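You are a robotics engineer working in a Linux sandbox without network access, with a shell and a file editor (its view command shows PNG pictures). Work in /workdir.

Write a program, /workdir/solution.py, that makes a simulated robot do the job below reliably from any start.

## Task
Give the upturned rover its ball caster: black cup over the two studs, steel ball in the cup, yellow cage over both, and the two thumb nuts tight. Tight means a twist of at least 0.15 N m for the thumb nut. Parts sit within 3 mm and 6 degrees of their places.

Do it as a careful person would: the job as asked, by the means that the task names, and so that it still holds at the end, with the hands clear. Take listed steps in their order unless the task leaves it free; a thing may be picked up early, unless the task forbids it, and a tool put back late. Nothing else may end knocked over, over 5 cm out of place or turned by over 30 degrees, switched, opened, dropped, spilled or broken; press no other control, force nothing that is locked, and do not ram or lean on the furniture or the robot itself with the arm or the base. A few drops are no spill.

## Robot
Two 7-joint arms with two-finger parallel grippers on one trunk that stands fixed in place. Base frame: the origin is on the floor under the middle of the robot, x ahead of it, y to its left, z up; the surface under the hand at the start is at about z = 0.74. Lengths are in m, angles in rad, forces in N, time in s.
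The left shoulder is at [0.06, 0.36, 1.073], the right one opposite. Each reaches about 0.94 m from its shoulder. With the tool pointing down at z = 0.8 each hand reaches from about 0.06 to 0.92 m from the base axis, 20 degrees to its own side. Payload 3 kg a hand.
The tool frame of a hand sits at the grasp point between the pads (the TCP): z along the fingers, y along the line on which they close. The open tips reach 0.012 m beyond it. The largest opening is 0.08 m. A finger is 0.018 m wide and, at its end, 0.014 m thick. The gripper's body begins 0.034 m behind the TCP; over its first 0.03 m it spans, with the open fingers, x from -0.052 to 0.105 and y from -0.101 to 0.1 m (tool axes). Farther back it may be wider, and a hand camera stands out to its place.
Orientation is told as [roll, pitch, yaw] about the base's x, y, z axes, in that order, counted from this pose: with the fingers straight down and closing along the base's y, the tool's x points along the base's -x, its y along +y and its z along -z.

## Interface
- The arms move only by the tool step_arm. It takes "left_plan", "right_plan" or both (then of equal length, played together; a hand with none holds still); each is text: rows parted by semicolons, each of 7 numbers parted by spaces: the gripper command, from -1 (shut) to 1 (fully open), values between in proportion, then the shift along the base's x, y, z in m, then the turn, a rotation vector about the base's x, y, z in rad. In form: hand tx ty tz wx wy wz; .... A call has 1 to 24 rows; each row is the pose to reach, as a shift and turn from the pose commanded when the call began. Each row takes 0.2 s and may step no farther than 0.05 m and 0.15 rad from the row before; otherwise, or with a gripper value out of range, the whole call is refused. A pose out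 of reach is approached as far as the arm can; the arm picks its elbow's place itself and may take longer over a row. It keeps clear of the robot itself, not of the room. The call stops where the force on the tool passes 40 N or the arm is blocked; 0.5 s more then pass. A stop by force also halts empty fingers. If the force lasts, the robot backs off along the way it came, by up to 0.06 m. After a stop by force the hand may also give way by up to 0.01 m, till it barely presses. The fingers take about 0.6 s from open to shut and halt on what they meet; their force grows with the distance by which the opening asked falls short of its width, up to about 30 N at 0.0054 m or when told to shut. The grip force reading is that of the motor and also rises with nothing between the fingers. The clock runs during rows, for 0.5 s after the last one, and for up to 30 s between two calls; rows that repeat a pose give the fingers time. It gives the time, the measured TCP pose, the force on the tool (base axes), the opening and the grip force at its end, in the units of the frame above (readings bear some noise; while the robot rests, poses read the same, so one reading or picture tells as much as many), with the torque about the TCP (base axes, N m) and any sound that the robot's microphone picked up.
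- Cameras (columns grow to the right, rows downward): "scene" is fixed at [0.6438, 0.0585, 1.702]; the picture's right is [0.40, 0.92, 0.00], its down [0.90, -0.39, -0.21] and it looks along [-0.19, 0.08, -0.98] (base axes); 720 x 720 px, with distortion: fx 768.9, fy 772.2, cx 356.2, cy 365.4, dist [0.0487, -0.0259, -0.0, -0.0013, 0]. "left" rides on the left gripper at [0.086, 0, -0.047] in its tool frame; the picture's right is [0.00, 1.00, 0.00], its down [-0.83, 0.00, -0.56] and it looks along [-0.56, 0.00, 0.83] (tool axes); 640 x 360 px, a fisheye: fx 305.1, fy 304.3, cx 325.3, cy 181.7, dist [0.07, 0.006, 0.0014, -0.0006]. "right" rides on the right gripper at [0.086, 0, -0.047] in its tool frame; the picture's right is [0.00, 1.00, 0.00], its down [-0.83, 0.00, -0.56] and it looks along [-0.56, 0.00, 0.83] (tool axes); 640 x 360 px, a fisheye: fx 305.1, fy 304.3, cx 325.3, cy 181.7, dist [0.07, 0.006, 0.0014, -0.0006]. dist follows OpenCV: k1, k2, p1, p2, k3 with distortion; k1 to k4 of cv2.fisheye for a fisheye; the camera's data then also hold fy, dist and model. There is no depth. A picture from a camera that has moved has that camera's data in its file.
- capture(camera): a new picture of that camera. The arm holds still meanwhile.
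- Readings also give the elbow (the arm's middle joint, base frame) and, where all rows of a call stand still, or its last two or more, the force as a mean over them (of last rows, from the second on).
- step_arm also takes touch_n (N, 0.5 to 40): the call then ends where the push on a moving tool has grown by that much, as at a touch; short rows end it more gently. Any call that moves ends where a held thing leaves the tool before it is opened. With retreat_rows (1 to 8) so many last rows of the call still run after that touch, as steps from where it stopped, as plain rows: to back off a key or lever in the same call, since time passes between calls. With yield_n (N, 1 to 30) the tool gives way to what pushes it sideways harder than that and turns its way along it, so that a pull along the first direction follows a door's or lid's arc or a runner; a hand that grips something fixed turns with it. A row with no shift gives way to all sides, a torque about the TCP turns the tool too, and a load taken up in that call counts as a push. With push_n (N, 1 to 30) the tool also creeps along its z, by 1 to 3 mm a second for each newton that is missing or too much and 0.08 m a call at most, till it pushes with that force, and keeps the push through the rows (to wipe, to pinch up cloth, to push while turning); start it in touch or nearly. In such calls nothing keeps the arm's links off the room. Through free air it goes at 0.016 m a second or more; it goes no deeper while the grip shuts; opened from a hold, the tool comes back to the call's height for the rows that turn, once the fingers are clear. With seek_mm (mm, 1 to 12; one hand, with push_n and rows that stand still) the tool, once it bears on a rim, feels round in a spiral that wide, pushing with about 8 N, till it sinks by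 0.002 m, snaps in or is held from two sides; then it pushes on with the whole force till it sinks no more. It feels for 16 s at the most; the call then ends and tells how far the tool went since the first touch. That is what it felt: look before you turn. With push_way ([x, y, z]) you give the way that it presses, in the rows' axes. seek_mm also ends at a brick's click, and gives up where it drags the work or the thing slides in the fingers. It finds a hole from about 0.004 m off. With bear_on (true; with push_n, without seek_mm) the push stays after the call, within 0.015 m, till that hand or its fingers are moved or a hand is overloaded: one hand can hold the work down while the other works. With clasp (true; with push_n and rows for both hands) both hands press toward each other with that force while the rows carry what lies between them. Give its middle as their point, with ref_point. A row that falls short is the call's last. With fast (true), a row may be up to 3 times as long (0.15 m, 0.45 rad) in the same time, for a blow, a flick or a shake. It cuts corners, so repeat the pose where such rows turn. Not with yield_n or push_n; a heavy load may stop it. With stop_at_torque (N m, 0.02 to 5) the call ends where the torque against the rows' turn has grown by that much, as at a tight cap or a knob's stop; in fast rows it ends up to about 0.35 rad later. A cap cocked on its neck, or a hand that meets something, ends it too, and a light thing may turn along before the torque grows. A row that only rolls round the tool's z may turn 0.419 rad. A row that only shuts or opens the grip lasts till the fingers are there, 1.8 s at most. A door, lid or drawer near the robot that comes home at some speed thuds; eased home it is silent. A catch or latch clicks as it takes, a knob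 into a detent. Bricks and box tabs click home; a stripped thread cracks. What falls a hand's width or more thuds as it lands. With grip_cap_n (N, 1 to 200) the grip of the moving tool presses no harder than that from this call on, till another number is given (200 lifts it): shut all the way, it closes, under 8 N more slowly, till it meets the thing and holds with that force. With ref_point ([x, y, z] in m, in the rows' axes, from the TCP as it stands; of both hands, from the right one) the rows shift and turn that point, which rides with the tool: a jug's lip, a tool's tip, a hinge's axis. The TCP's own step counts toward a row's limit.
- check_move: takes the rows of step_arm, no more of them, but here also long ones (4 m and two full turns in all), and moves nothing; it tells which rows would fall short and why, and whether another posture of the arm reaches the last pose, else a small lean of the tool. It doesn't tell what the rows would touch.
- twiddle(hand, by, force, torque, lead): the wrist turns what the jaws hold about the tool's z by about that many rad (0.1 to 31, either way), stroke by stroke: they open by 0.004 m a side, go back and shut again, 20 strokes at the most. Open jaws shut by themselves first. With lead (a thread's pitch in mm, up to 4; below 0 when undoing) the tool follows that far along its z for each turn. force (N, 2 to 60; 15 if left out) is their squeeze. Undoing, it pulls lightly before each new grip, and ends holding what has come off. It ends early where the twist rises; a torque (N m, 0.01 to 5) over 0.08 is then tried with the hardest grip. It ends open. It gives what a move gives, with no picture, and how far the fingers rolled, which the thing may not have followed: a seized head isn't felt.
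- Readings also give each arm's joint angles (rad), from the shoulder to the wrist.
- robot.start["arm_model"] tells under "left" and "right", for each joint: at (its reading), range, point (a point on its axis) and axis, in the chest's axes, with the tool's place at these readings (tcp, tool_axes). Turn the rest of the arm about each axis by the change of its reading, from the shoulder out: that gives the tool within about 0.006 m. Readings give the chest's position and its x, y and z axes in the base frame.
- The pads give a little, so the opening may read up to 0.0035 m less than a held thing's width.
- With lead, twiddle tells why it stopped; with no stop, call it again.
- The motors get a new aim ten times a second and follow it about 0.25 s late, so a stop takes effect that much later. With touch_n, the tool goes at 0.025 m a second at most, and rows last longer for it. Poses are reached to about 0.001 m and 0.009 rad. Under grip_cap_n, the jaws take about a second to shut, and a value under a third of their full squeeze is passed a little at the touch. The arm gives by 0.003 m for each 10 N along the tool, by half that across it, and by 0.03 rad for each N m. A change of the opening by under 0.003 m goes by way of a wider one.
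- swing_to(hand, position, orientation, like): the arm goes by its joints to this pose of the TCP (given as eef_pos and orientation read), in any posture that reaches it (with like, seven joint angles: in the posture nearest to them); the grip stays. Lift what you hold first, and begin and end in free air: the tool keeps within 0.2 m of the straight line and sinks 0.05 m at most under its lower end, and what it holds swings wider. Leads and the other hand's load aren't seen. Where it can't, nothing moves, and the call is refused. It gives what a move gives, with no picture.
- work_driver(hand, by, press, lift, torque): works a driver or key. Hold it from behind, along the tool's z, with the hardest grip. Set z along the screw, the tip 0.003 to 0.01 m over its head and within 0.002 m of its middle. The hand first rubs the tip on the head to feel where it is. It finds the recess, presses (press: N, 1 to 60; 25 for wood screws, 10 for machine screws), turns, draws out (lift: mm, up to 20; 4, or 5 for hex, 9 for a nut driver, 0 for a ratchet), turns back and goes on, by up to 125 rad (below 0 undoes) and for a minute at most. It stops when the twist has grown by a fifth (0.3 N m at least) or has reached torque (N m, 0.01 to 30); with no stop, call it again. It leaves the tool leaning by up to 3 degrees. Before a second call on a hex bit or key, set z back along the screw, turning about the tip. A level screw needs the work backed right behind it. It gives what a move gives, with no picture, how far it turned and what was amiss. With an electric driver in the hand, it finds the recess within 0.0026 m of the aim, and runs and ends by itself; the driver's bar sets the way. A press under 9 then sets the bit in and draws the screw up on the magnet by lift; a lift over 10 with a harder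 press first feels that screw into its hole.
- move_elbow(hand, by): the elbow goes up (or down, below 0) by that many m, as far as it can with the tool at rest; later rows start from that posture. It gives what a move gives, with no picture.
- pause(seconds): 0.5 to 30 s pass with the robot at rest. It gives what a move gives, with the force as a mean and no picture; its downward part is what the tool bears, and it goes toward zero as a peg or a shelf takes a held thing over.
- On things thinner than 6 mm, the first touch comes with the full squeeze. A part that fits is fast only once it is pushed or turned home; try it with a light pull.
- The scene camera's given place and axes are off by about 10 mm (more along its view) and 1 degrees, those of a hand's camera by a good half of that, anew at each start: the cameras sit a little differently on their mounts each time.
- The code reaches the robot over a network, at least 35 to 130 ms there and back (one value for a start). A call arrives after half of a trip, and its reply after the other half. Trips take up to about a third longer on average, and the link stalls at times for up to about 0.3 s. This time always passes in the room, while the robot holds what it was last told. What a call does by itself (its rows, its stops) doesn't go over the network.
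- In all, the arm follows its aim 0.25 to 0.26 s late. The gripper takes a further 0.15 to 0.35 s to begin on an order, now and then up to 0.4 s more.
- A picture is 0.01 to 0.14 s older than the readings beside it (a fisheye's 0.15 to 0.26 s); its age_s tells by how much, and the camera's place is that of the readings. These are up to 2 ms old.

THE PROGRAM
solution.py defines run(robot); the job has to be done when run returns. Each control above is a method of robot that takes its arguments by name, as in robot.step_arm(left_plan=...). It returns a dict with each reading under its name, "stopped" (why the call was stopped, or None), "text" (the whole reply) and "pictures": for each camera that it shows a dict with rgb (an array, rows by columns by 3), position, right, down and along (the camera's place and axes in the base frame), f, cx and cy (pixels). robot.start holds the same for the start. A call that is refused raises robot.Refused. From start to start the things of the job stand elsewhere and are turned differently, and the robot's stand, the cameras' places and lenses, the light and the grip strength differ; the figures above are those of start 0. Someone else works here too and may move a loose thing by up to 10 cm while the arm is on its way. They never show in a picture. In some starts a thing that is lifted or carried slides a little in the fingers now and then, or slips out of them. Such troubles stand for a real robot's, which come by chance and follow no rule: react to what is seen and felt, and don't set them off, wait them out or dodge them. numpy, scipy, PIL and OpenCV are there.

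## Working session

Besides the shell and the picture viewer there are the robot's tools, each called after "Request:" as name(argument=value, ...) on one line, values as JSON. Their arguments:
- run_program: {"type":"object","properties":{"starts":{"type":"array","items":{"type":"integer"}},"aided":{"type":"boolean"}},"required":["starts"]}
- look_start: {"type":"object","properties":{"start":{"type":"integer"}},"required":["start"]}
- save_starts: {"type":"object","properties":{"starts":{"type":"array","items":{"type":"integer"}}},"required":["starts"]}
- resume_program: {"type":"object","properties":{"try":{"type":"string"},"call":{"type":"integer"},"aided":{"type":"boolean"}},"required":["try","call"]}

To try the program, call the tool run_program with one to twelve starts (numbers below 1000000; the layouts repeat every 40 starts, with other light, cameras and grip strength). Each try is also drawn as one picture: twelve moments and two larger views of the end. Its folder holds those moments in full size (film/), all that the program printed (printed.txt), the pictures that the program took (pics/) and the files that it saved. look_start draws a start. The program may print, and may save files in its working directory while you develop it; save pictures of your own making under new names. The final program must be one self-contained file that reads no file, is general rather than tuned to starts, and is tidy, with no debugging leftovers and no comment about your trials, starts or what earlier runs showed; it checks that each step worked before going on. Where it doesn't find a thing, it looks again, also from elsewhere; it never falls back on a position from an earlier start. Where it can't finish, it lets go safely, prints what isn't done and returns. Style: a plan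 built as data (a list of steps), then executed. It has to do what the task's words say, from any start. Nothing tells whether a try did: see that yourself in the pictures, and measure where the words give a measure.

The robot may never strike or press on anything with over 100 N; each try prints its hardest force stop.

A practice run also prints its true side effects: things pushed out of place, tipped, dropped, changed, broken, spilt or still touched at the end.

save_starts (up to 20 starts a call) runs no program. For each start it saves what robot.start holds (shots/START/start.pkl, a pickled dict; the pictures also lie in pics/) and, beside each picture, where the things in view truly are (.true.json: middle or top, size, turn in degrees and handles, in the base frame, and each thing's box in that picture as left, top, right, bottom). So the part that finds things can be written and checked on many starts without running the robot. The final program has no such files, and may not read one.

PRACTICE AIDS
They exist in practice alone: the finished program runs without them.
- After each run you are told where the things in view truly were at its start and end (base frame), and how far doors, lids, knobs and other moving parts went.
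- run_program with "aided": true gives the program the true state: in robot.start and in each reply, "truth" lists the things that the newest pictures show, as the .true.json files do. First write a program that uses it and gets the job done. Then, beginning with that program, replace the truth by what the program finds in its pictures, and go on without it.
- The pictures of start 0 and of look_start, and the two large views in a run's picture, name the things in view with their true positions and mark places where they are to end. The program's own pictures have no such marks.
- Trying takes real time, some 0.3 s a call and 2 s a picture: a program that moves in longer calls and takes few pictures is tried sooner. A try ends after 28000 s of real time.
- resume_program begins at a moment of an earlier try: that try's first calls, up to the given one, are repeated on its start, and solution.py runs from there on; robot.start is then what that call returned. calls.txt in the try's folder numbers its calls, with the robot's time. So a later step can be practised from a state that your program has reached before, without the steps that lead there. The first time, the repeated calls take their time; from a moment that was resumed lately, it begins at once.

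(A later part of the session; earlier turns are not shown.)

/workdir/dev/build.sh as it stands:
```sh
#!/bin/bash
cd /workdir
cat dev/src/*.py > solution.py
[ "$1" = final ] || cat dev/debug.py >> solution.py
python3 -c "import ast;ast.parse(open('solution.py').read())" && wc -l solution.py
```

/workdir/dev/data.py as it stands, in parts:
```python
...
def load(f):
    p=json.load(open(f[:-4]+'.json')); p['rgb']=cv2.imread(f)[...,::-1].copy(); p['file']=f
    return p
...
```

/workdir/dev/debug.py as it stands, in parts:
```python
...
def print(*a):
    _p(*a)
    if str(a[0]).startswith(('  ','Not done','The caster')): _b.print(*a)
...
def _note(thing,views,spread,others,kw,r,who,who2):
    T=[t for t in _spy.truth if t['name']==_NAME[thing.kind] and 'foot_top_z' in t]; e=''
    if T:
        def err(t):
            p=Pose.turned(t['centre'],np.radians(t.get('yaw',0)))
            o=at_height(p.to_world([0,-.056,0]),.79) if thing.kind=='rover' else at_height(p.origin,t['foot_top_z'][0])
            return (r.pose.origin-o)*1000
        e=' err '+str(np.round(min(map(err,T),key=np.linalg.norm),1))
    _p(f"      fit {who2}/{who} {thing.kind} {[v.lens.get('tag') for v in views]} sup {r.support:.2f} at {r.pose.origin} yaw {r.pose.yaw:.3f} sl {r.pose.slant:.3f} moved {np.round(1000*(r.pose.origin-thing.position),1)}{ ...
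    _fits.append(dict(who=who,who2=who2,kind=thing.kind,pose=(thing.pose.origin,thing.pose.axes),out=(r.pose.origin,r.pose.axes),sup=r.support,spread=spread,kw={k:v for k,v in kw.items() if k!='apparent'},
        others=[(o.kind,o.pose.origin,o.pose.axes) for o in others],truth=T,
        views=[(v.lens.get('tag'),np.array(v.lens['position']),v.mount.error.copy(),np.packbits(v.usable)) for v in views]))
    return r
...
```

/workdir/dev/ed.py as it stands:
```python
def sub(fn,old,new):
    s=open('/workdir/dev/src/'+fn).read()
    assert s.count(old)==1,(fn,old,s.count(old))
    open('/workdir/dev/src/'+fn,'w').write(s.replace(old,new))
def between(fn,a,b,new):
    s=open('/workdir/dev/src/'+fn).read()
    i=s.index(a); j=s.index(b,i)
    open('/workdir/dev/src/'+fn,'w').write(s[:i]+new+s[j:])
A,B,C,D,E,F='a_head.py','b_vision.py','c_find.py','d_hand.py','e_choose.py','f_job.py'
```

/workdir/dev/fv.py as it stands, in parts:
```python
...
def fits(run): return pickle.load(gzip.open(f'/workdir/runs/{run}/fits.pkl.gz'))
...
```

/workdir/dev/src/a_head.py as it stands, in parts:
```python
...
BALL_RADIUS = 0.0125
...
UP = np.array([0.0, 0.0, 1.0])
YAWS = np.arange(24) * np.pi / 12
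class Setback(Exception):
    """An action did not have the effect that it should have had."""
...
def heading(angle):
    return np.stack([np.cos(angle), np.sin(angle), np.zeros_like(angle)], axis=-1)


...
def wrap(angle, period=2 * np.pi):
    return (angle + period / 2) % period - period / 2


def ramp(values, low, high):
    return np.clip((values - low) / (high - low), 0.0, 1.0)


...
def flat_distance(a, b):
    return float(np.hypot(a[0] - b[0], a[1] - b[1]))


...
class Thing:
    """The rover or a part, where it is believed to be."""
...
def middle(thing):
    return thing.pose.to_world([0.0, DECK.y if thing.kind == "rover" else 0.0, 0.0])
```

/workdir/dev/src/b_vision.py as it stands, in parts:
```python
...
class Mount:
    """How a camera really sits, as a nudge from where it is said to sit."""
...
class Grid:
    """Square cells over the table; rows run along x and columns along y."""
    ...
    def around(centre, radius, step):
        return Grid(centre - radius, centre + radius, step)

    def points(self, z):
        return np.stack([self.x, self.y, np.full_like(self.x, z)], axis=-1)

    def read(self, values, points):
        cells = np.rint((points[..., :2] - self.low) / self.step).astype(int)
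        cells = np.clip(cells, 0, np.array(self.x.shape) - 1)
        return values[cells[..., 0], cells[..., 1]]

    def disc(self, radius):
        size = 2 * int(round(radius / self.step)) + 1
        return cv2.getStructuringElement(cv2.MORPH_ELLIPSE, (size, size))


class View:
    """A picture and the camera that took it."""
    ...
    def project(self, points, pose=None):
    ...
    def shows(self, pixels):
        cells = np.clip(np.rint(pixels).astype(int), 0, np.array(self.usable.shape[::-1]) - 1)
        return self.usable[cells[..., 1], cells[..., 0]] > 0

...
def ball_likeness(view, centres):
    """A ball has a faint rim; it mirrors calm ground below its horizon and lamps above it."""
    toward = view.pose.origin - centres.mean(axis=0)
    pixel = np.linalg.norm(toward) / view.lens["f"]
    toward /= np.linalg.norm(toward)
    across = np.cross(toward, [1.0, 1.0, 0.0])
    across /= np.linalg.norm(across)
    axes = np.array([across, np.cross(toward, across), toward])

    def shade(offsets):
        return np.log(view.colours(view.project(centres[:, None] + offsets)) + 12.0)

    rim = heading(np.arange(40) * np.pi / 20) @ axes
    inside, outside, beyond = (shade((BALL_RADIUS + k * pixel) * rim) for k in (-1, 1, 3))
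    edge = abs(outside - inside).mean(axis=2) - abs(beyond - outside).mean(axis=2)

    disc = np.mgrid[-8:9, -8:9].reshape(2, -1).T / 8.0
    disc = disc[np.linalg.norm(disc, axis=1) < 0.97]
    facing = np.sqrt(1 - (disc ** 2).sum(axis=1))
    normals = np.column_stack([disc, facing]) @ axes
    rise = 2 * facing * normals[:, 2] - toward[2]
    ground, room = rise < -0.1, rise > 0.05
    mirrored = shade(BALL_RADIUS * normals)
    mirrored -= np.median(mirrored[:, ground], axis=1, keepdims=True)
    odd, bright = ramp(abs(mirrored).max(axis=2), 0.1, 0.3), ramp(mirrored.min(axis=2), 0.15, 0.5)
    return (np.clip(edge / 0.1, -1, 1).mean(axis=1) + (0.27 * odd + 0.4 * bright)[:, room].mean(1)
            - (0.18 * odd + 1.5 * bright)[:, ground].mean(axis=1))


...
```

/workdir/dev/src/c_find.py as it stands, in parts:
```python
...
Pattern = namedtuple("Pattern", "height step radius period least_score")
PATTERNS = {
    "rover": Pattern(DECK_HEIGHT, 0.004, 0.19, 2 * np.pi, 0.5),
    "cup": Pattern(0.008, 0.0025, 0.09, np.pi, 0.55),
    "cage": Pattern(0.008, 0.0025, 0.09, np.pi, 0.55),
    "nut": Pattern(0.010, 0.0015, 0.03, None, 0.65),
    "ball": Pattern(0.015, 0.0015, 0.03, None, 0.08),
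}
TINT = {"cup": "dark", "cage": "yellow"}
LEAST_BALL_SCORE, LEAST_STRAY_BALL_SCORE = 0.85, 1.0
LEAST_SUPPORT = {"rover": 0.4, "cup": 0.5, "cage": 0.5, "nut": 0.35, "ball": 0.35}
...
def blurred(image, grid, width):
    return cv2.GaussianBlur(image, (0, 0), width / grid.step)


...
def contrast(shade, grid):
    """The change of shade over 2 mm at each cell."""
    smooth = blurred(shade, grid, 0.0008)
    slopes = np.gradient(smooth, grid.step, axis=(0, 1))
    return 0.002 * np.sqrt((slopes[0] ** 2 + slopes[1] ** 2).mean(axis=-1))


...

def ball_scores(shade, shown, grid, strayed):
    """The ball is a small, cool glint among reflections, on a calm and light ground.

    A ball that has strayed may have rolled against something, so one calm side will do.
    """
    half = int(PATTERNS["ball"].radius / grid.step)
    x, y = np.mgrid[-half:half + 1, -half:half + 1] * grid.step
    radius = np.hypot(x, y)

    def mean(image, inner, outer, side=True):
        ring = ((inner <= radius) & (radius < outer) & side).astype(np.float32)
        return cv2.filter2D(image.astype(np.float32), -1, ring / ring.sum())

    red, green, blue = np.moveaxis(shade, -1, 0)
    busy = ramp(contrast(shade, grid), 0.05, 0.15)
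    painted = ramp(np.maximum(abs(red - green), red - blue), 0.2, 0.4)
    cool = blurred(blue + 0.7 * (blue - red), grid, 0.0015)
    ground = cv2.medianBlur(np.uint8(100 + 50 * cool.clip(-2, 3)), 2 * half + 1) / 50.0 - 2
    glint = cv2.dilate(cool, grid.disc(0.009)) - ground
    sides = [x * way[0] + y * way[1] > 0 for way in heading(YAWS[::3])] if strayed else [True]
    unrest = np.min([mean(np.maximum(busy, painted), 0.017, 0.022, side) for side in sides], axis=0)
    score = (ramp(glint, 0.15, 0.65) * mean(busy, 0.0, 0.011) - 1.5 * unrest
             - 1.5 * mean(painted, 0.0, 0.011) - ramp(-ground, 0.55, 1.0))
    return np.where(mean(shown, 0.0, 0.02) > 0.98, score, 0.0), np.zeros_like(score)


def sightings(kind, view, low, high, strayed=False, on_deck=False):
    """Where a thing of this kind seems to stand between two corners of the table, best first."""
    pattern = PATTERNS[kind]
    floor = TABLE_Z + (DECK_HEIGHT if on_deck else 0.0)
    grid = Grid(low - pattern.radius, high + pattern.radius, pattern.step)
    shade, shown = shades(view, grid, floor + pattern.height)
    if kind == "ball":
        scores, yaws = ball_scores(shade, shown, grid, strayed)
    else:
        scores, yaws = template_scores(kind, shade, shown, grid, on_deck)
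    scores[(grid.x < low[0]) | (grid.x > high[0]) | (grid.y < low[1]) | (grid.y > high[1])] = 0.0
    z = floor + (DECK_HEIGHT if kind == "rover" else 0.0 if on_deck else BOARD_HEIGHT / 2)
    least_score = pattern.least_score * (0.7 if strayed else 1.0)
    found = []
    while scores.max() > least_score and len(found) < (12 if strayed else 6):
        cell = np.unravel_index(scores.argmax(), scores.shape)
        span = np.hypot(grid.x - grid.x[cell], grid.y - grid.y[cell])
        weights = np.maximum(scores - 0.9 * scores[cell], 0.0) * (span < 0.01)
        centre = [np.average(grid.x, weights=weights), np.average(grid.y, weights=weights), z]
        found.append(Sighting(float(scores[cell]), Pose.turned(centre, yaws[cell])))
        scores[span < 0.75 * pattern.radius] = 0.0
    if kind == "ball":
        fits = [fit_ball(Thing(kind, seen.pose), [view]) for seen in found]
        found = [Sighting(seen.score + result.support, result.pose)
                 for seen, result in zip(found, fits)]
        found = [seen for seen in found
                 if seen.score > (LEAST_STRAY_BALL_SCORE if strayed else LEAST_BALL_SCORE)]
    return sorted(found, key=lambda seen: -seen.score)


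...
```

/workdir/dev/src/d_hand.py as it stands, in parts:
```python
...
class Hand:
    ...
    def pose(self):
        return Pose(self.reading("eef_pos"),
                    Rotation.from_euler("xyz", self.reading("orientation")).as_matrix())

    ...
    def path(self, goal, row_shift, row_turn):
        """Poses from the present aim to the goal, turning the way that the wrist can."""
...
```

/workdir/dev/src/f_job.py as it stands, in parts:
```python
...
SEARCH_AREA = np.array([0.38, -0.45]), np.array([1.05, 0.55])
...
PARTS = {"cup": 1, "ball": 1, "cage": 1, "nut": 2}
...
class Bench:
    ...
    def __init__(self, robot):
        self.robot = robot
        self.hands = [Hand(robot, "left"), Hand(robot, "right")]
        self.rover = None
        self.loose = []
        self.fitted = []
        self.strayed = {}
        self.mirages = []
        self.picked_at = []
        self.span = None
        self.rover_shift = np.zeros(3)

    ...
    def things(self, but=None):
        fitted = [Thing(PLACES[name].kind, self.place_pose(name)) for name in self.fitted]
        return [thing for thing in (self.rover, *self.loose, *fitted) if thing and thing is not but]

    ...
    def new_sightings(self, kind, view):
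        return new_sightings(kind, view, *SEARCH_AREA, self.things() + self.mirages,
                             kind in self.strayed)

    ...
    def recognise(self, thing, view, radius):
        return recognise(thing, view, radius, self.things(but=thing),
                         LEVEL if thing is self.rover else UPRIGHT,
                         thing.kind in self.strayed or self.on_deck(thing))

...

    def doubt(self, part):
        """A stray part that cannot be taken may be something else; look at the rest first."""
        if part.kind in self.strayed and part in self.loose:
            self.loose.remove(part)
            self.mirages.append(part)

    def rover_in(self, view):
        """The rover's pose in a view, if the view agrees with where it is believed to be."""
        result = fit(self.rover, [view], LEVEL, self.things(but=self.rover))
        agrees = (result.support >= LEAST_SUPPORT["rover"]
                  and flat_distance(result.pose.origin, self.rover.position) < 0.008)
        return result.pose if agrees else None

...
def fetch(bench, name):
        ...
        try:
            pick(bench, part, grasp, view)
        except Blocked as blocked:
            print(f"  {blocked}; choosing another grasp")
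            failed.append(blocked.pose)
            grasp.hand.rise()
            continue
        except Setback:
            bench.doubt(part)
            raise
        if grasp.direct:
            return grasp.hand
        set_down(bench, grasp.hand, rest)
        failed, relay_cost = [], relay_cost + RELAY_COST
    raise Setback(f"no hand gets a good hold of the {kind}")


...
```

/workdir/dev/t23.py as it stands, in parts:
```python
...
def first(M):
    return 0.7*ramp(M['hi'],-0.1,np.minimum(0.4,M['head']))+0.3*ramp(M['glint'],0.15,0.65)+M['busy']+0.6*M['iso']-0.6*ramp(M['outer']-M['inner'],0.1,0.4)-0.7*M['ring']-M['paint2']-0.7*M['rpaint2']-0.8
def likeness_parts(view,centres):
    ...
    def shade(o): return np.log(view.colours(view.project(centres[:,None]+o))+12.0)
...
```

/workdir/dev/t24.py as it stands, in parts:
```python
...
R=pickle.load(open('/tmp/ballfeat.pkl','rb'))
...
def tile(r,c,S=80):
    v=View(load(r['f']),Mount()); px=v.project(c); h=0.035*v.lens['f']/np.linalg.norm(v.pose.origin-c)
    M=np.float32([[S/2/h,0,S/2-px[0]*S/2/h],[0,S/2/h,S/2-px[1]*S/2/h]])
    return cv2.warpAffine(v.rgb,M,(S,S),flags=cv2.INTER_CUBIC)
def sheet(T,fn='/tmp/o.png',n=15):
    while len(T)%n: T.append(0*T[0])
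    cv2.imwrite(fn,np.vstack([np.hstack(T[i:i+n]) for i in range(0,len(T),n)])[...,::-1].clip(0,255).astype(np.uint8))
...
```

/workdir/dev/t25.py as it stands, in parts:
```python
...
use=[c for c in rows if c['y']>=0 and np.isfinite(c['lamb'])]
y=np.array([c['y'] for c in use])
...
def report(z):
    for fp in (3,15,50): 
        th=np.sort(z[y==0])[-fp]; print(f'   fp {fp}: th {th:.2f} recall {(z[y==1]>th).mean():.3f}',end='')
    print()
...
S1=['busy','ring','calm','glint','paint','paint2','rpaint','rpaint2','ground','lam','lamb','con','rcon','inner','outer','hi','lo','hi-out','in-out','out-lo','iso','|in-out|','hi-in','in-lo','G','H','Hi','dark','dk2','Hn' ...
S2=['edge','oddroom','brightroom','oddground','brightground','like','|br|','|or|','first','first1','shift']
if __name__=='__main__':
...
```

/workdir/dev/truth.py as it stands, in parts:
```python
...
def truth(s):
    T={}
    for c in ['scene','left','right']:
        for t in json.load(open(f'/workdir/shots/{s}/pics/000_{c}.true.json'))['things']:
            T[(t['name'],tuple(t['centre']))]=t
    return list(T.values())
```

View /tmp/o.png

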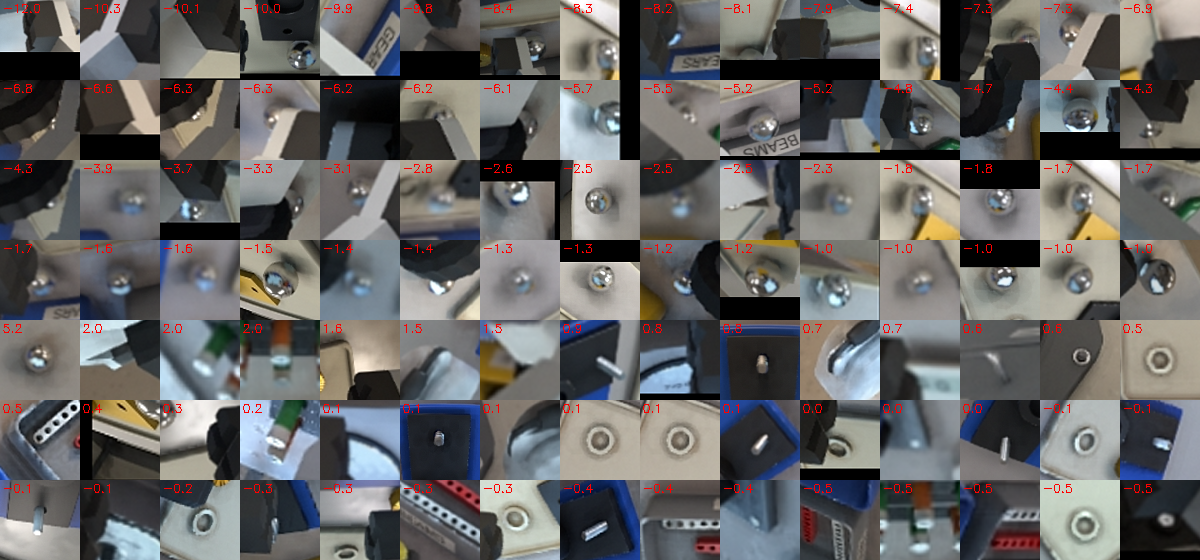

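```bash
cd /workdir/dev; cat > t26.py <<'EOF'
from t25 import *
import functools
@functools.lru_cache(None)
def cam(i):
    p=json.load(open(R[i]['f'][:-4]+'.json')); return np.array(p['position']),np.array(p['along'])
for c in use:
    pos,al=cam(c['img']); d=c['p']-pos; c['rng']=np.linalg.norm(d); c['off']=np.arccos(d@al/c['rng'])
close=np.array([c['rng']<0.33 and c['off']<0.35 for c in use]); nearish=np.array([c['rng']<0.36 for c in use]); scene=np.array(['scene' in R[c['img']]['f'] for c in use])
g=lambda k:np.array([c[k] for c in use])
dark=ramp(-g('outer'),0.7,1.1)
for name,z in dict(a=g('first')+g('like')-dark,b=g('first')+g('like')-1.3*g('|br|')-0.7*g('oddground')-dark,c=g('first')+g('like')-1.3*g('|br|')-dark,d=g('first')+g('like')-0.7*g('oddground')-dark).items():
    print(name,'close pos',(close&(y==1)).sum(),np.sort(z[close&(y==1)])[:10].round(2),'near neg',(nearish&(y==0)).sum(),np.sort(z[nearish&(y==0)])[::-1][:10].round(2))
    print('   scene pos',np.percentile(z[scene&(y==1)],[1,3,5,10,50]).round(2),'neg',np.sort(z[scene&(y==0)])[::-1][[0,2,5,10,50,200]].round(2))
z=g('first')+g('like')-1.3*g('|br|')-0.7*g('oddground')-dark
iP=[i for i in np.argsort(z) if y[i]==1 and close[i]][:15]; iN=[i for i in np.argsort(-z) if y[i]==0 and nearish[i]][:30]
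iS=[i for i in np.argsort(z) if y[i]==1 and scene[i]][:15]
T=[]
for i in iP+iN+iS:
    t=tile(R[use[i]['img']],use[i]['p']); cv2.putText(t,f'{z[i]:.2f}',(2,12),0,0.4,(255,0,0),1); T.append(t)
for r in [r for r in R if 'scene' in r['f'] and r['pos'] is None][:15]: T.append(tile(r,r['ball']))
sheet(T)
EOF
python t26.py; cat debug.py | head -80
```

```text
a close pos 101 [1.57 1.59 1.61 1.61 1.61 1.62 1.64 1.68 1.71 1.71] near neg 3829 [1.89 1.84 1.81 1.74 1.71 1.71 1.69 1.69 1.68 1.68]
   scene pos [1.79 1.83 1.84 1.91 2.16] neg [2.11 1.81 1.73 1.7  1.52 1.37]
b close pos 101 [1.21 1.33 1.39 1.4  1.4  1.41 1.42 1.42 1.43 1.43] near neg 3829 [1.62 1.31 1.31 1.28 1.28 1.24 1.24 1.19 1.18 1.17]
   scene pos [1.41 1.5  1.55 1.67 1.93] neg [1.77 1.4  1.35 1.24 1.03 0.79]
c close pos 101 [1.35 1.45 1.49 1.51 1.51 1.54 1.55 1.56 1.56 1.59] near neg 3829 [1.89 1.71 1.63 1.62 1.58 1.53 1.5  1.49 1.48 1.45]
   scene pos [1.58 1.65 1.69 1.78 2.09] neg [1.97 1.73 1.58 1.54 1.38 1.14]
d close pos 101 [1.45 1.46 1.46 1.46 1.47 1.48 1.48 1.51 1.53 1.57] near neg 3829 [1.7  1.64 1.62 1.61 1.55 1.46 1.46 1.46 1.44 1.42]
   scene pos [1.62 1.66 1.72 1.77 2.04] neg [1.9  1.71 1.52 1.42 1.23 1.01]


# ======== dev wrapper
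import sys as _sys, time as _time, builtins as _b
_logf=open('log.txt','w')
def _p(*a): _b.print(*a,file=_logf,flush=True)
def print(*a):
    _p(*a)
    if str(a[0]).startswith(('  ','Not done','The caster')): _b.print(*a)
np.set_printoptions(precision=4, suppress=True, linewidth=200)
_NAME={'rover':'upturned rover','cup':'caster cup','cage':'caster cage','nut':'thumb nut','ball':'steel ball'}
class _Spy:
    def __init__(s, robot):
        s._r=robot; s.start=robot.start; s.Refused=robot.Refused; s.n=0; s.t=0; s.truth=robot.start.get('truth') or []; s.log=open('calls_log.txt','w'); s.seen={}
    def __getattr__(s,k):
        f=getattr(s._r,k)
        def g(**kw):
            s.n+=1; r=f(**kw); s.t=r.get('t',s.t)
            if r.get('truth'): s.truth=r['truth']
            h='left' if 'left_plan' in kw else 'right' if 'right_plan' in kw else None
            extra=[l for l in r['text'].split('\n') if l and not l.startswith(('left_','right_','chest','t:')) and 'joints allow' not in l] if k!='capture' else ''
            o={a:b for a,b in kw.items() if not a.endswith('plan')}
            line=f"#{s.n} t={s.t} {k} {o} "
            if h: line+=f"{h} rows={kw[h+'_plan'].count(';')+1} p={r[h+'_eef_pos']} o={r[h+'_orientation']} F={r[h+'_force']} T={r[h+'_wrist_torque']} w={r[h+'_grip_width']} J={r[h+'_joint angles']} E={r[h+'_elbow']} "
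            s.log.write(line+str(extra)+'\n'); s.log.flush()
            if extra and not (r.get('stopped') and 'touch' in str(r['stopped']) and len(extra)==1): _p('    ',f'#{s.n} t={s.t}',str(extra)[:260])
            if k=='capture':
                for p in r['pictures'].values(): p['tag']=f"{int(s.t):03d}{kw['camera'][0]}"
            return r
        return g
_spy=None; _fits=[]
_fit=fit
def fit(thing,views,spread,others=(),**kw):
    r=_fit(thing,views,spread,others,**kw)
    if not _sys._getframe(1).f_code.co_name.startswith('<') and _sys._getframe(1).f_code.co_name not in ('best','fit_on_edge','fit_propped','fit_on_rim'): _note(thing,views,spread,others,kw,r,_sys._getframe(1).f_code.co_name,_sys._getframe(2).f_code.co_name)
    return r
def _wrapfit(name):
    f=globals()[name]
    def g(thing,view,others):
        r=f(thing,view,others); _note(thing,[view],UPRIGHT,others,{},r,name,'tilted'); return r
    globals()[name]=g
_wrapfit('fit_on_rim'); _wrapfit('fit_propped'); _wrapfit('fit_on_edge')
TILTED_FITS={k:tuple(globals()[f.__name__] for f in v) for k,v in TILTED_FITS.items()}
def _note(thing,views,spread,others,kw,r,who,who2):
    T=[t for t in _spy.truth if t['name']==_NAME[thing.kind] and 'foot_top_z' in t]; e=''
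    if T:
        def err(t):
            p=Pose.turned(t['centre'],np.radians(t.get('yaw',0)))
            o=at_height(p.to_world([0,-.056,0]),.79) if thing.kind=='rover' else at_height(p.origin,t['foot_top_z'][0])
            return (r.pose.origin-o)*1000
        e=' err '+str(np.round(min(map(err,T),key=np.linalg.norm),1))
    _p(f"      fit {who2}/{who} {thing.kind} {[v.lens.get('tag') for v in views]} sup {r.support:.2f} at {r.pose.origin} yaw {r.pose.yaw:.3f} sl {r.pose.slant:.3f} moved {np.round(1000*(r.pose.origin-thing.position),1)}{e}"+(f" mount {views[0].mount.error}" if 'apparent' in kw else ''))
    _fits.append(dict(who=who,who2=who2,kind=thing.kind,pose=(thing.pose.origin,thing.pose.axes),out=(r.pose.origin,r.pose.axes),sup=r.support,spread=spread,kw={k:v for k,v in kw.items() if k!='apparent'},
        others=[(o.kind,o.pose.origin,o.pose.axes) for o in others],truth=T,
        views=[(v.lens.get('tag'),np.array(v.lens['position']),v.mount.error.copy(),np.packbits(v.usable)) for v in views]))
    return r
_fb=fit_ball
def fit_ball(thing,views):
    r=_fb(thing,views)
    if len(views)>1:
        T=[t for t in _spy.truth if t['name']=='steel ball']
        _p(f"      ball {[v.lens.get('tag') for v in views]} sup {r.support:.2f} at {r.pose.origin} moved {np.round(1000*(r.pose.origin-thing.position),1)} err {T and np.round(1000*(r.pose.origin+BALL_RADIUS*UP-T[0]['centre']),1)}")
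    return r
_cf=close_fit
def close_fit(thing,views,spread,others=()):
    global fit
    keep,fit=fit,_fit
    try: r=_cf(thing,views,spread,others)
    finally: fit=keep
    _note(thing,views,spread,others,{},r,_sys._getframe(1).f_code.co_name,_sys._getframe(2).f_code.co_name); return r
_bg=best_grasp
def best_grasp(part,hands,placers,surroundings,*a,**kw):
    g=_bg(part,hands,placers,surroundings,*a,**kw)
    if g and len(hands)==2: _p(f"    grasp #{_spy.n} {part.kind} {g.hand.name} cost {g.cost:.1f} crowd {surroundings.crowding(g.pose):.1f} yaw {g.pose.yaw:.2f} lean {-np.arcsin(g.pose.axes[2,0]):.2f} direct {g.direct}")
    return g
_sd=best_set_down
def best_set_down(*a):
    p=_sd(*a); _p('    set down at',p and p.origin); return p
_rs=best_rover_shift
def best_rover_shift(*a):
```

View /tmp/o.png

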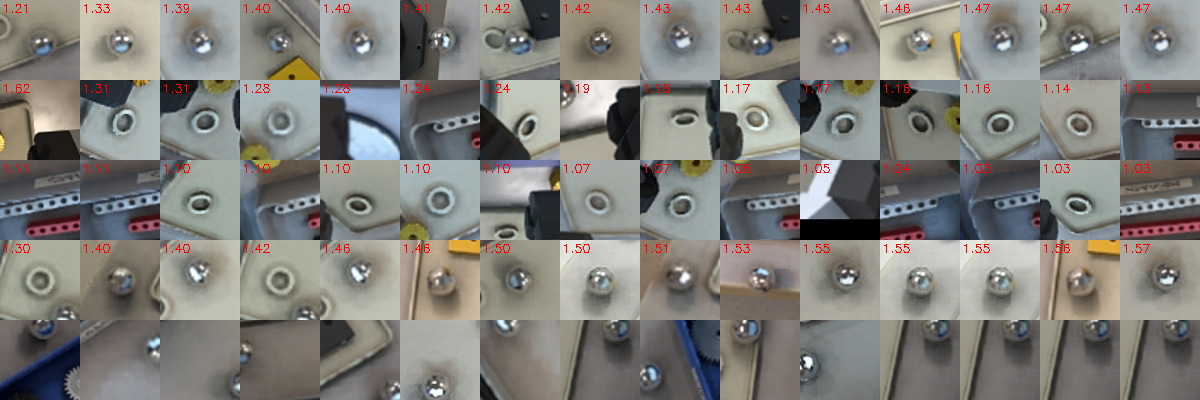

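```bash
cd /workdir/dev; cat > t27.py <<'EOF'
from t23 import *
import re,os
out=[];T=[]
for d in sorted(glob.glob('/workdir/runs/0*')):
    n=int(d.split('/')[-1][:3])
    if n not in (20,22,23,25,29,33,36) or not os.path.exists(d+'/log.txt'): continue
    m=re.search(r"ball \['(\d+)(\w)', '(\d+)(\w)'\] sup (\S+) at \[(.*?)\]",open(d+'/log.txt').read())
    if not m: continue
    foot=np.array(m.group(6).split(),float); cam={'l':'left','r':'right'}[m.group(4)]
    err=[v[2] for f in fits(d.split('/')[-1]) for v in f['views'] if v[0][-1]==m.group(4)][-1]
    for f in sorted(glob.glob(d+f'/pics/*_{cam}.png')):
        if np.linalg.norm(np.array(json.load(open(f[:-4]+'.json'))['position'])-foot)<0.15: break
        prev=f
    else: continue
    for ff in (prev,f):
        mt=Mount(); mt.error=err; v=View(load(ff),mt); c=foot+BALL_RADIUS*UP
        if not v.shows(v.project(c)[None])[0]: continue
        C=Grid.around(c,0.01,0.0006).points(c[2]).reshape(-1,3); P=likeness_parts(v,C)
        L=P['edge']+0.27*P['oddroom']+0.4*P['brightroom']-0.18*P['oddground']-1.5*P['brightground']
        L2=L-1.3*abs(P['brightroom']-0.28)-0.7*P['oddground']
        L3=P['edge']+0.27*P['oddroom']-1.3*abs(P['brightroom']-0.3)-0.8*P['oddground']-1.5*P['brightground']
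        out.append((ff==f,flat_distance(C[L.argmax()],c),flat_distance(C[L2.argmax()],c),flat_distance(C[L3.argmax()],c),L.max(),L2.max(),L3.max()))
o=np.array(out)
for k in (0,1):
    q=o[o[:,0]==k]; print(k,len(q))
    for j in range(1,7): print('  ',np.percentile(q[:,j]*(1000 if j<4 else 1),[0,5,50,90,95,100]).round(2))
EOF
python t27.py
```

```text
0 62
   [ 0.28  0.28  0.96  3.78  6.1  10.54]
   [0.28 0.28 0.89 3.74 6.1  9.56]
   [0.28 0.28 1.02 3.78 6.1  9.56]
   [0.16 0.51 0.79 1.02 1.09 1.17]
   [-0.29  0.27  0.6   0.85  0.93  1.05]
   [-0.32  0.17  0.49  0.75  0.82  0.92]
1 60
   [0.28 0.28 0.45 1.29 2.84 7.18]
   [ 0.28  0.28  0.45  1.28  1.85 11.77]
   [ 0.28  0.28  0.45  1.28  1.85 11.77]
   [0.25 0.59 0.82 0.97 1.05 1.08]
   [-0.44  0.3   0.57  0.78  0.82  0.93]
   [-0.43  0.21  0.47  0.68  0.72  0.83]
```

```bash
cd /workdir/dev; cat > t28.py <<'EOF'
from t25 import *
import functools
@functools.lru_cache(None)
def cam(i):
    p=json.load(open(R[i]['f'][:-4]+'.json')); return np.array(p['position']),np.array(p['along'])
for c in use:
    pos,al=cam(c['img']); d=c['p']-pos; c['rng']=np.linalg.norm(d); c['off']=np.arccos(d@al/c['rng'])
close=np.array([c['rng']<0.33 and c['off']<0.35 for c in use]); nearish=np.array([c['rng']<0.36 for c in use]); scene=np.array(['scene' in R[c['img']]['f'] for c in use])
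g=lambda k:np.array([c[k] for c in use])
L3=g('edge')+0.27*g('oddroom')+1.3*(0.3-abs(g('brightroom')-0.3))-0.8*g('oddground')-1.5*g('brightground')
dark=ramp(-g('outer0'),0.7,1.1); iso=g('iso0'); coh=(1-iso**2)/(1+iso**2)
dk=ramp(g('outer0')-g('inner0'),0.1,0.4); G=ramp(g('glint0'),0.15,0.65); H=ramp(g('hi0'),-0.1,0.4); Hn=ramp(g('hi0'),-0.1,np.minimum(0.4,g('head'))); H2=ramp(g('hi0'),0,0.45); H3=ramp(g('hi0')-g('inner0'),0.2,0.6)
base=g('busy0')-0.7*g('ring0')-g('paint20')-0.7*g('rpaint20')-dark
V=dict(ref=0.7*Hn+0.3*G+0.6*iso-0.6*dk+base,nohead=0.7*H+0.3*G+0.6*iso-0.6*dk+base,noG=H+0.6*iso-0.6*dk+base,noiso=0.7*H+0.3*G-0.6*dk+base,coh=0.7*H+0.3*G-0.6*coh-0.6*dk+base,
 H2=H2-0.6*coh-0.6*dk+base,HG=0.6*H2+0.4*G-0.6*coh-0.6*dk+base,H3=0.5*H2+0.5*H3-0.6*coh-0.6*dk+base,H3b=H3-0.6*coh-0.9*dk+base,H4=0.4*H2+0.4*H3+0.3*G-0.6*coh-0.6*dk+base,nodk=0.5*H2+0.5*H3-0.6*coh+base)
for name,f in V.items():
    z=f+L3
    print(name,'close',np.sort(z[close&(y==1)])[[0,1,2,5,10,50]].round(2),'near neg',np.sort(z[nearish&(y==0)])[::-1][[0,1,2,5,10,30]].round(2),'scene',np.percentile(z[scene&(y==1)],[1,3,5,10,50]).round(2),'neg',np.sort(z[scene&(y==0)])[::-1][[1,2,5,10,50]].round(2),'f1',np.percentile(f[close&(y==1)],[0,5,50]).round(2)); report(z)
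EOF
python t28.py
```

```text
ref close [2.36 2.47 2.48 2.52 2.56 3.01] near neg [2.7  2.47 2.43 2.4  2.31 2.18] scene [2.54 2.61 2.65 2.77 3.03] neg [2.6  2.53 2.47 2.34 2.17] f1 [1.77 1.84 2.13]
   fp 3: th 2.70 recall 0.768   fp 15: th 2.51 recall 0.885   fp 50: th 2.35 recall 0.929
nohead close [2.36 2.36 2.46 2.51 2.55 2.95] near neg [2.7  2.47 2.43 2.4  2.3  2.17] scene [2.54 2.59 2.63 2.76 3.03] neg [2.6  2.53 2.47 2.34 2.16] f1 [1.69 1.83 2.12]
   fp 3: th 2.70 recall 0.763   fp 15: th 2.51 recall 0.879   fp 50: th 2.34 recall 0.929
noG close [2.34 2.35 2.49 2.5  2.61 2.95] near neg [2.7  2.66 2.65 2.6  2.46 2.34] scene [2.61 2.67 2.75 2.8  3.07] neg [2.74 2.74 2.52 2.51 2.22] f1 [1.7  1.81 2.15]
   fp 3: th 2.75 recall 0.763   fp 15: th 2.60 recall 0.852   fp 50: th 2.50 recall 0.890
noiso close [1.86 1.89 1.97 2.01 2.03 2.42] near neg [2.16 2.08 1.99 1.9  1.86 1.69] scene [2.04 2.09 2.13 2.26 2.54] neg [2.22 2.16 1.95 1.9  1.71] f1 [1.2  1.31 1.66]
   fp 3: th 2.33 recall 0.705   fp 15: th 2.14 recall 0.833   fp 50: th 1.98 recall 0.912
coh close [1.74 1.75 1.85 1.9  1.94 2.34] near neg [2.1  1.86 1.83 1.79 1.69 1.57] scene [1.93 1.99 2.01 2.15 2.43] neg [1.99 1.93 1.83 1.74 1.53] f1 [1.08 1.23 1.52]
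   fp 3: th 2.10 recall 0.747   fp 15: th 1.90 recall 0.870   fp 50: th 1.74 recall 0.925
H2 close [1.58 1.62 1.73 1.76 1.88 2.24] near neg [2.1  1.93 1.92 1.88 1.75 1.59] scene [1.87 2.01 2.03 2.13 2.44] neg [2.   1.99 1.8  1.76 1.47] f1 [0.93 1.04 1.46]
   fp 3: th 2.08 recall 0.715   fp 15: th 1.89 recall 0.838   fp 50: th 1.77 recall 0.888
HG close [1.67 1.67 1.74 1.82 1.83 2.3 ] near neg [2.1  1.76 1.73 1.68 1.56 1.47] scene [1.82 1.89 1.99 2.06 2.4 ] neg [1.92 1.77 1.76 1.67 1.47] f1 [0.98 1.12 1.48]
   fp 3: th 2.10 recall 0.699   fp 15: th 1.84 recall 0.856   fp 50: th 1.66 recall 0.923
H3 close [1.69 1.73 1.76 1.87 1.94 2.31] near neg [2.09 2.04 2.04 1.88 1.8  1.65] scene [1.96 2.01 2.06 2.15 2.45] neg [1.96 1.95 1.83 1.74 1.55] f1 [0.97 1.18 1.52]
   fp 3: th 2.07 recall 0.747   fp 15: th 1.89 recall 0.856   fp 50: th 1.75 recall 0.907
H3b close [1.76 1.8  1.82 1.93 2.04 2.36] near neg [2.26 2.15 2.06 1.97 1.9  1.73] scene [1.95 2.04 2.08 2.17 2.47] neg [2.24 2.17 2.13 2.07 1.82] f1 [1.   1.27 1.56]
   fp 3: th 2.24 recall 0.578   fp 15: th 2.08 recall 0.736   fp 50: th 1.94 recall 0.835
H4 close [1.8  1.81 1.89 1.97 2.   2.42] near neg [2.15 1.92 1.89 1.85 1.77 1.61] scene [1.93 2.   2.11 2.2  2.51] neg [2.08 2.03 1.86 1.83 1.66] f1 [1.04 1.24 1.58]
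   fp 3: th 2.15 recall 0.733   fp 15: th 1.94 recall 0.863   fp 50: th 1.81 recall 0.912
nodk close [1.69 1.76 1.85 1.87 1.94 2.32] near neg [2.35 2.2  2.1  2.06 1.98 1.83] scene [2.   2.05 2.07 2.16 2.46] neg [2.08 2.06 1.97 1.9  1.65] f1 [0.97 1.2  1.52]
   fp 3: th 2.22 recall 0.600   fp 15: th 2.06 recall 0.763   fp 50: th 1.90 recall 0.852
```

```bash
cd /workdir/dev; python - <<'EOF'
from ed import *
between(C,'def ball_scores','def sightings(','''def ball_scores(shade, shown, grid, strayed):
    """The ball is a speckled spot with a bright, cool glint, as light as the calm ground round it.

    A ball that has strayed may have rolled against something, so one calm side will do.
    """
    half = int(PATTERNS["ball"].radius / grid.step)
    x, y = np.mgrid[-half:half + 1, -half:half + 1] * grid.step
    radius = np.hypot(x, y)
    spot, ring = radius < 0.011, (0.017 <= radius) & (radius < 0.022)

    def mean(image, region):
        return cv2.filter2D(np.float32(image), -1, np.float32(region / region.sum()))

    red, _, blue = np.moveaxis(shade, -1, 0)
    grey = blurred(shade.mean(axis=-1), grid, 0.0008)
    cool = blurred(blue + 0.7 * (blue - red), grid, 0.0015)
    cool -= cv2.medianBlur(np.uint8(100 + 50 * cool.clip(-2, 3)), 2 * half + 1) / 50.0 - 2
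    glint = (0.7 * ramp(cv2.dilate(grey, grid.disc(0.009)), -0.1, 0.4)
             + 0.3 * ramp(cv2.dilate(cool, grid.disc(0.009)), 0.15, 0.65))
    busy, painted = ramp(contrast(shade, grid), 0.05, 0.15), ramp(np.ptp(shade, axis=-1), 0.35, 0.7)
    down, across = np.gradient(grey)
    streaky = (np.hypot(mean(down ** 2 - across ** 2, spot), mean(2 * down * across, spot))
               / np.maximum(mean(down ** 2 + across ** 2, spot), 1e-6))
    ground = mean(grey, ring)
    dark = 0.6 * ramp(ground - mean(grey, spot), 0.1, 0.4) + ramp(-ground, 0.7, 1.1)
    sides = [x * way[0] + y * way[1] > 0 for way in heading(YAWS[::3])] if strayed else [True]
    unrest = np.min([mean(busy + painted, ring & side) for side in sides], axis=0)
    score = glint + mean(busy - painted, spot) - 0.6 * streaky - dark - 0.7 * unrest
    return np.where(mean(shown, radius < 0.02) > 0.98, score, 0.0), np.zeros_like(score)


''')
sub(C,'"ball": Pattern(0.015, 0.0015, 0.03, None, 0.08),','"ball": Pattern(0.015, 0.0015, 0.03, None, 0.75),')
sub(C,'LEAST_BALL_SCORE, LEAST_STRAY_BALL_SCORE = 0.85, 1.0','LEAST_BALL_SCORE = 1.6')
sub(C,'''        found = [seen for seen in found
                 if seen.score > (LEAST_STRAY_BALL_SCORE if strayed else LEAST_BALL_SCORE)]
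''','''        found = [seen for seen in found if seen.score > LEAST_BALL_SCORE]
''')
sub(B,'''    return (np.clip(edge / 0.1, -1, 1).mean(axis=1) + (0.27 * odd + 0.4 * bright)[:, room].mean(1)
            - (0.18 * odd + 1.5 * bright)[:, ground].mean(axis=1))
''','''    lamps = 0.3 - abs(bright[:, room].mean(axis=1) - 0.3)
    return (np.clip(edge / 0.1, -1, 1).mean(axis=1) + 1.3 * lamps + 0.27 * odd[:, room].mean(axis=1)
            - (0.8 * odd + 1.5 * bright)[:, ground].mean(axis=1))
''')
EOF
cat > t29.py <<'EOF'
from fv import *
from multiprocessing import Pool
cv2.setNumThreads(1)
def one(d):
    f,ball,s=d; v=View(load(f),Mount()); d=ball-v.pose.origin; rng=np.linalg.norm(d); off=np.arccos(d@v.pose.axes[:,2]/rng)
    kind='scene' if 'scene' in f else 'close' if rng<0.33 and off<0.35 else None
    if not kind: return None
    out=[]
    for st in (False,True):
        S=sightings('ball',v,*(SEARCH_AREA if kind=='scene' else (ball-0.14,ball+0.14)),st)
        out.append([(s.score,flat_distance(s.pose.origin,ball)) for s in S])
    return kind,f,out
if __name__=='__main__':
    D=pickle.load(open('/tmp/ballset.pkl','rb'))
    with Pool(2) as P: R=[r for r in P.map(one,D,8) if r]
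    for kind,tol in (('scene',0.05),('close',0.025)):
        for st in (0,1):
            Q=[r for r in R if r[0]==kind]; ok=[bool(r[2][st]) and r[2][st][0][1]<tol for r in Q]
            print(kind,st,len(Q),np.mean(ok).round(3),'best',np.percentile([r[2][st][0][0] for r,o in zip(Q,ok) if o],[0,2,10,50]).round(2),'others',np.sort([s for r in Q for s,e in r[2][st][1:]]+[0])[::-1][:12].round(2),sum(len(r[2][st][1:]) for r in Q))
            for r,o in zip(Q,ok):
                if not o: print('    ',r[1],np.round(r[2][st],3).tolist())
EOF
OMP_NUM_THREADS=1 python t29.py
```

```text
scene 0 221 1.0 best [1.99 2.04 2.19 2.44] others [2.01 1.96 1.95 1.92 1.91 1.84 1.82 1.82 1.79 1.78 1.78 1.77] 60
scene 1 221 1.0 best [2.07 2.13 2.26 2.52] others [2.1  2.08 2.06 2.04 2.01 1.99 1.99 1.94 1.94 1.92 1.91 1.91] 129
close 0 101 1.0 best [1.74 1.89 1.98 2.36] others [1.78 0.  ] 1
close 1 101 1.0 best [1.82 1.9  2.05 2.45] others [1.88 1.86 1.77 1.77 1.76 1.72 1.69 1.66 1.66 1.64 1.63 1.61] 13
```

```bash
cd /workdir/dev; python - <<'EOF'
from ed import *
between(F,'    def doubt(self, part):','    def rover_in(','''    def doubt(self, part):
        """What cannot be taken, time and again, may be something else; look at the rest first."""
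        if part in self.loose and (part in self.doubted or part.kind in self.strayed):
            self.loose.remove(part)
            self.mirages.append(part)
        self.doubted.append(part)

''')
sub(F,'''        self.mirages = []
        self.picked_at''','''        self.doubted = []
        self.mirages = []
        self.picked_at''')
sub(F,'''        return recognise(thing, view, radius, self.things(but=thing),
''','''        return recognise(thing, view, radius, self.things(but=thing) + self.mirages,
''')
sub(F,'''    raise Setback(f"no hand gets a good hold of the {kind}")''','''    bench.doubt(part)
    raise Setback(f"no hand gets a good hold of the {kind}")''')
EOF
cat > t30.py <<'EOF'
from fv import *
from multiprocessing import Pool
cv2.setNumThreads(1)
NAME={'rover':'upturned rover','cup':'caster cup','cage':'caster cage','nut':'thumb nut','ball':'steel ball'}
def one(d):
    s=int(d.split('/')[-1]); v=View(load(f'{d}/pics/000_scene.png'),Mount()); T=truth(s); msg=[]; sc={}
    found=sightings('rover',v,*SEARCH_AREA)
    if not found: return s,['no rover'],sc
    rover=Thing('rover',found[0].pose); known=[rover]; sc['rover']=found[0].score
    t=[t for t in T if t['name']==NAME['rover']][0]
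    off=middle(rover)[:2]-np.array(t['centre'][:2])
    if np.linalg.norm(off)>0.06 or abs(wrap(rover.pose.yaw-np.radians(t['yaw'])))>0.15: msg.append(f'rover off {off} {rover.pose.yaw} {t["yaw"]}')
    for kind,count in PARTS.items():
        F=new_sightings(kind,v,*SEARCH_AREA,known,False)[:count]; known+=[Thing(kind,f.pose) for f in F]
        if F: sc[kind]=F[-1].score
        for t in [t for t in T if t['name']==NAME[kind]]:
            e=min([np.linalg.norm(f.pose.origin[:2]-off-t['centre'][:2]) for f in F]+[9])
            if e>0.025: msg.append(f'{kind} missed {e:.3f} at {t["centre"]}')
    return s,msg,sc
if __name__=='__main__':
    with Pool(2) as P: R=P.map(one,sorted(glob.glob('/workdir/shots/*')),4)
    print(len(R))
    for s,m,_ in R:
        if m: print(s,m)
    for k in NAME: print(k,np.percentile([r[2][k] for r in R if k in r[2]],[0,2,10,50]).round(2))
EOF
OMP_NUM_THREADS=1 python t30.py; ./build.sh
```

```text
120
17 ['cup missed 0.329 at [0.714, 0.279, 0.757]', 'cage missed 9.000 at [0.624, 0.284, 0.763]']
20 ['nut missed 0.312 at [0.623, 0.209, 0.746]']
21 ['cup missed 0.334 at [0.567, 0.294, 0.757]']
211 ['nut missed 0.268 at [0.522, 0.12, 0.746]']
222 ['nut missed 0.220 at [0.494, 0.359, 0.746]']
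241 ['cup missed 0.602 at [0.705, 0.344, 0.757]']
255 ['nut missed 0.255 at [0.523, 0.155, 0.746]']
263 ['cup missed 0.027 at [0.759, 0.35, 0.752]']
4 ['cup missed 0.218 at [0.663, 0.218, 0.757]']
8 ['cup missed 0.217 at [0.668, 0.194, 0.757]', 'nut missed 0.335 at [0.528, 0.224, 0.746]']
rover [0.59 0.89 1.04 1.09]
cup [0.55 0.59 0.79 0.99]
cage [0.64 0.73 0.96 0.99]
nut [0.67 0.87 0.99 1.  ]
ball [2.04 2.07 2.21 2.47]
2167 solution.py
```

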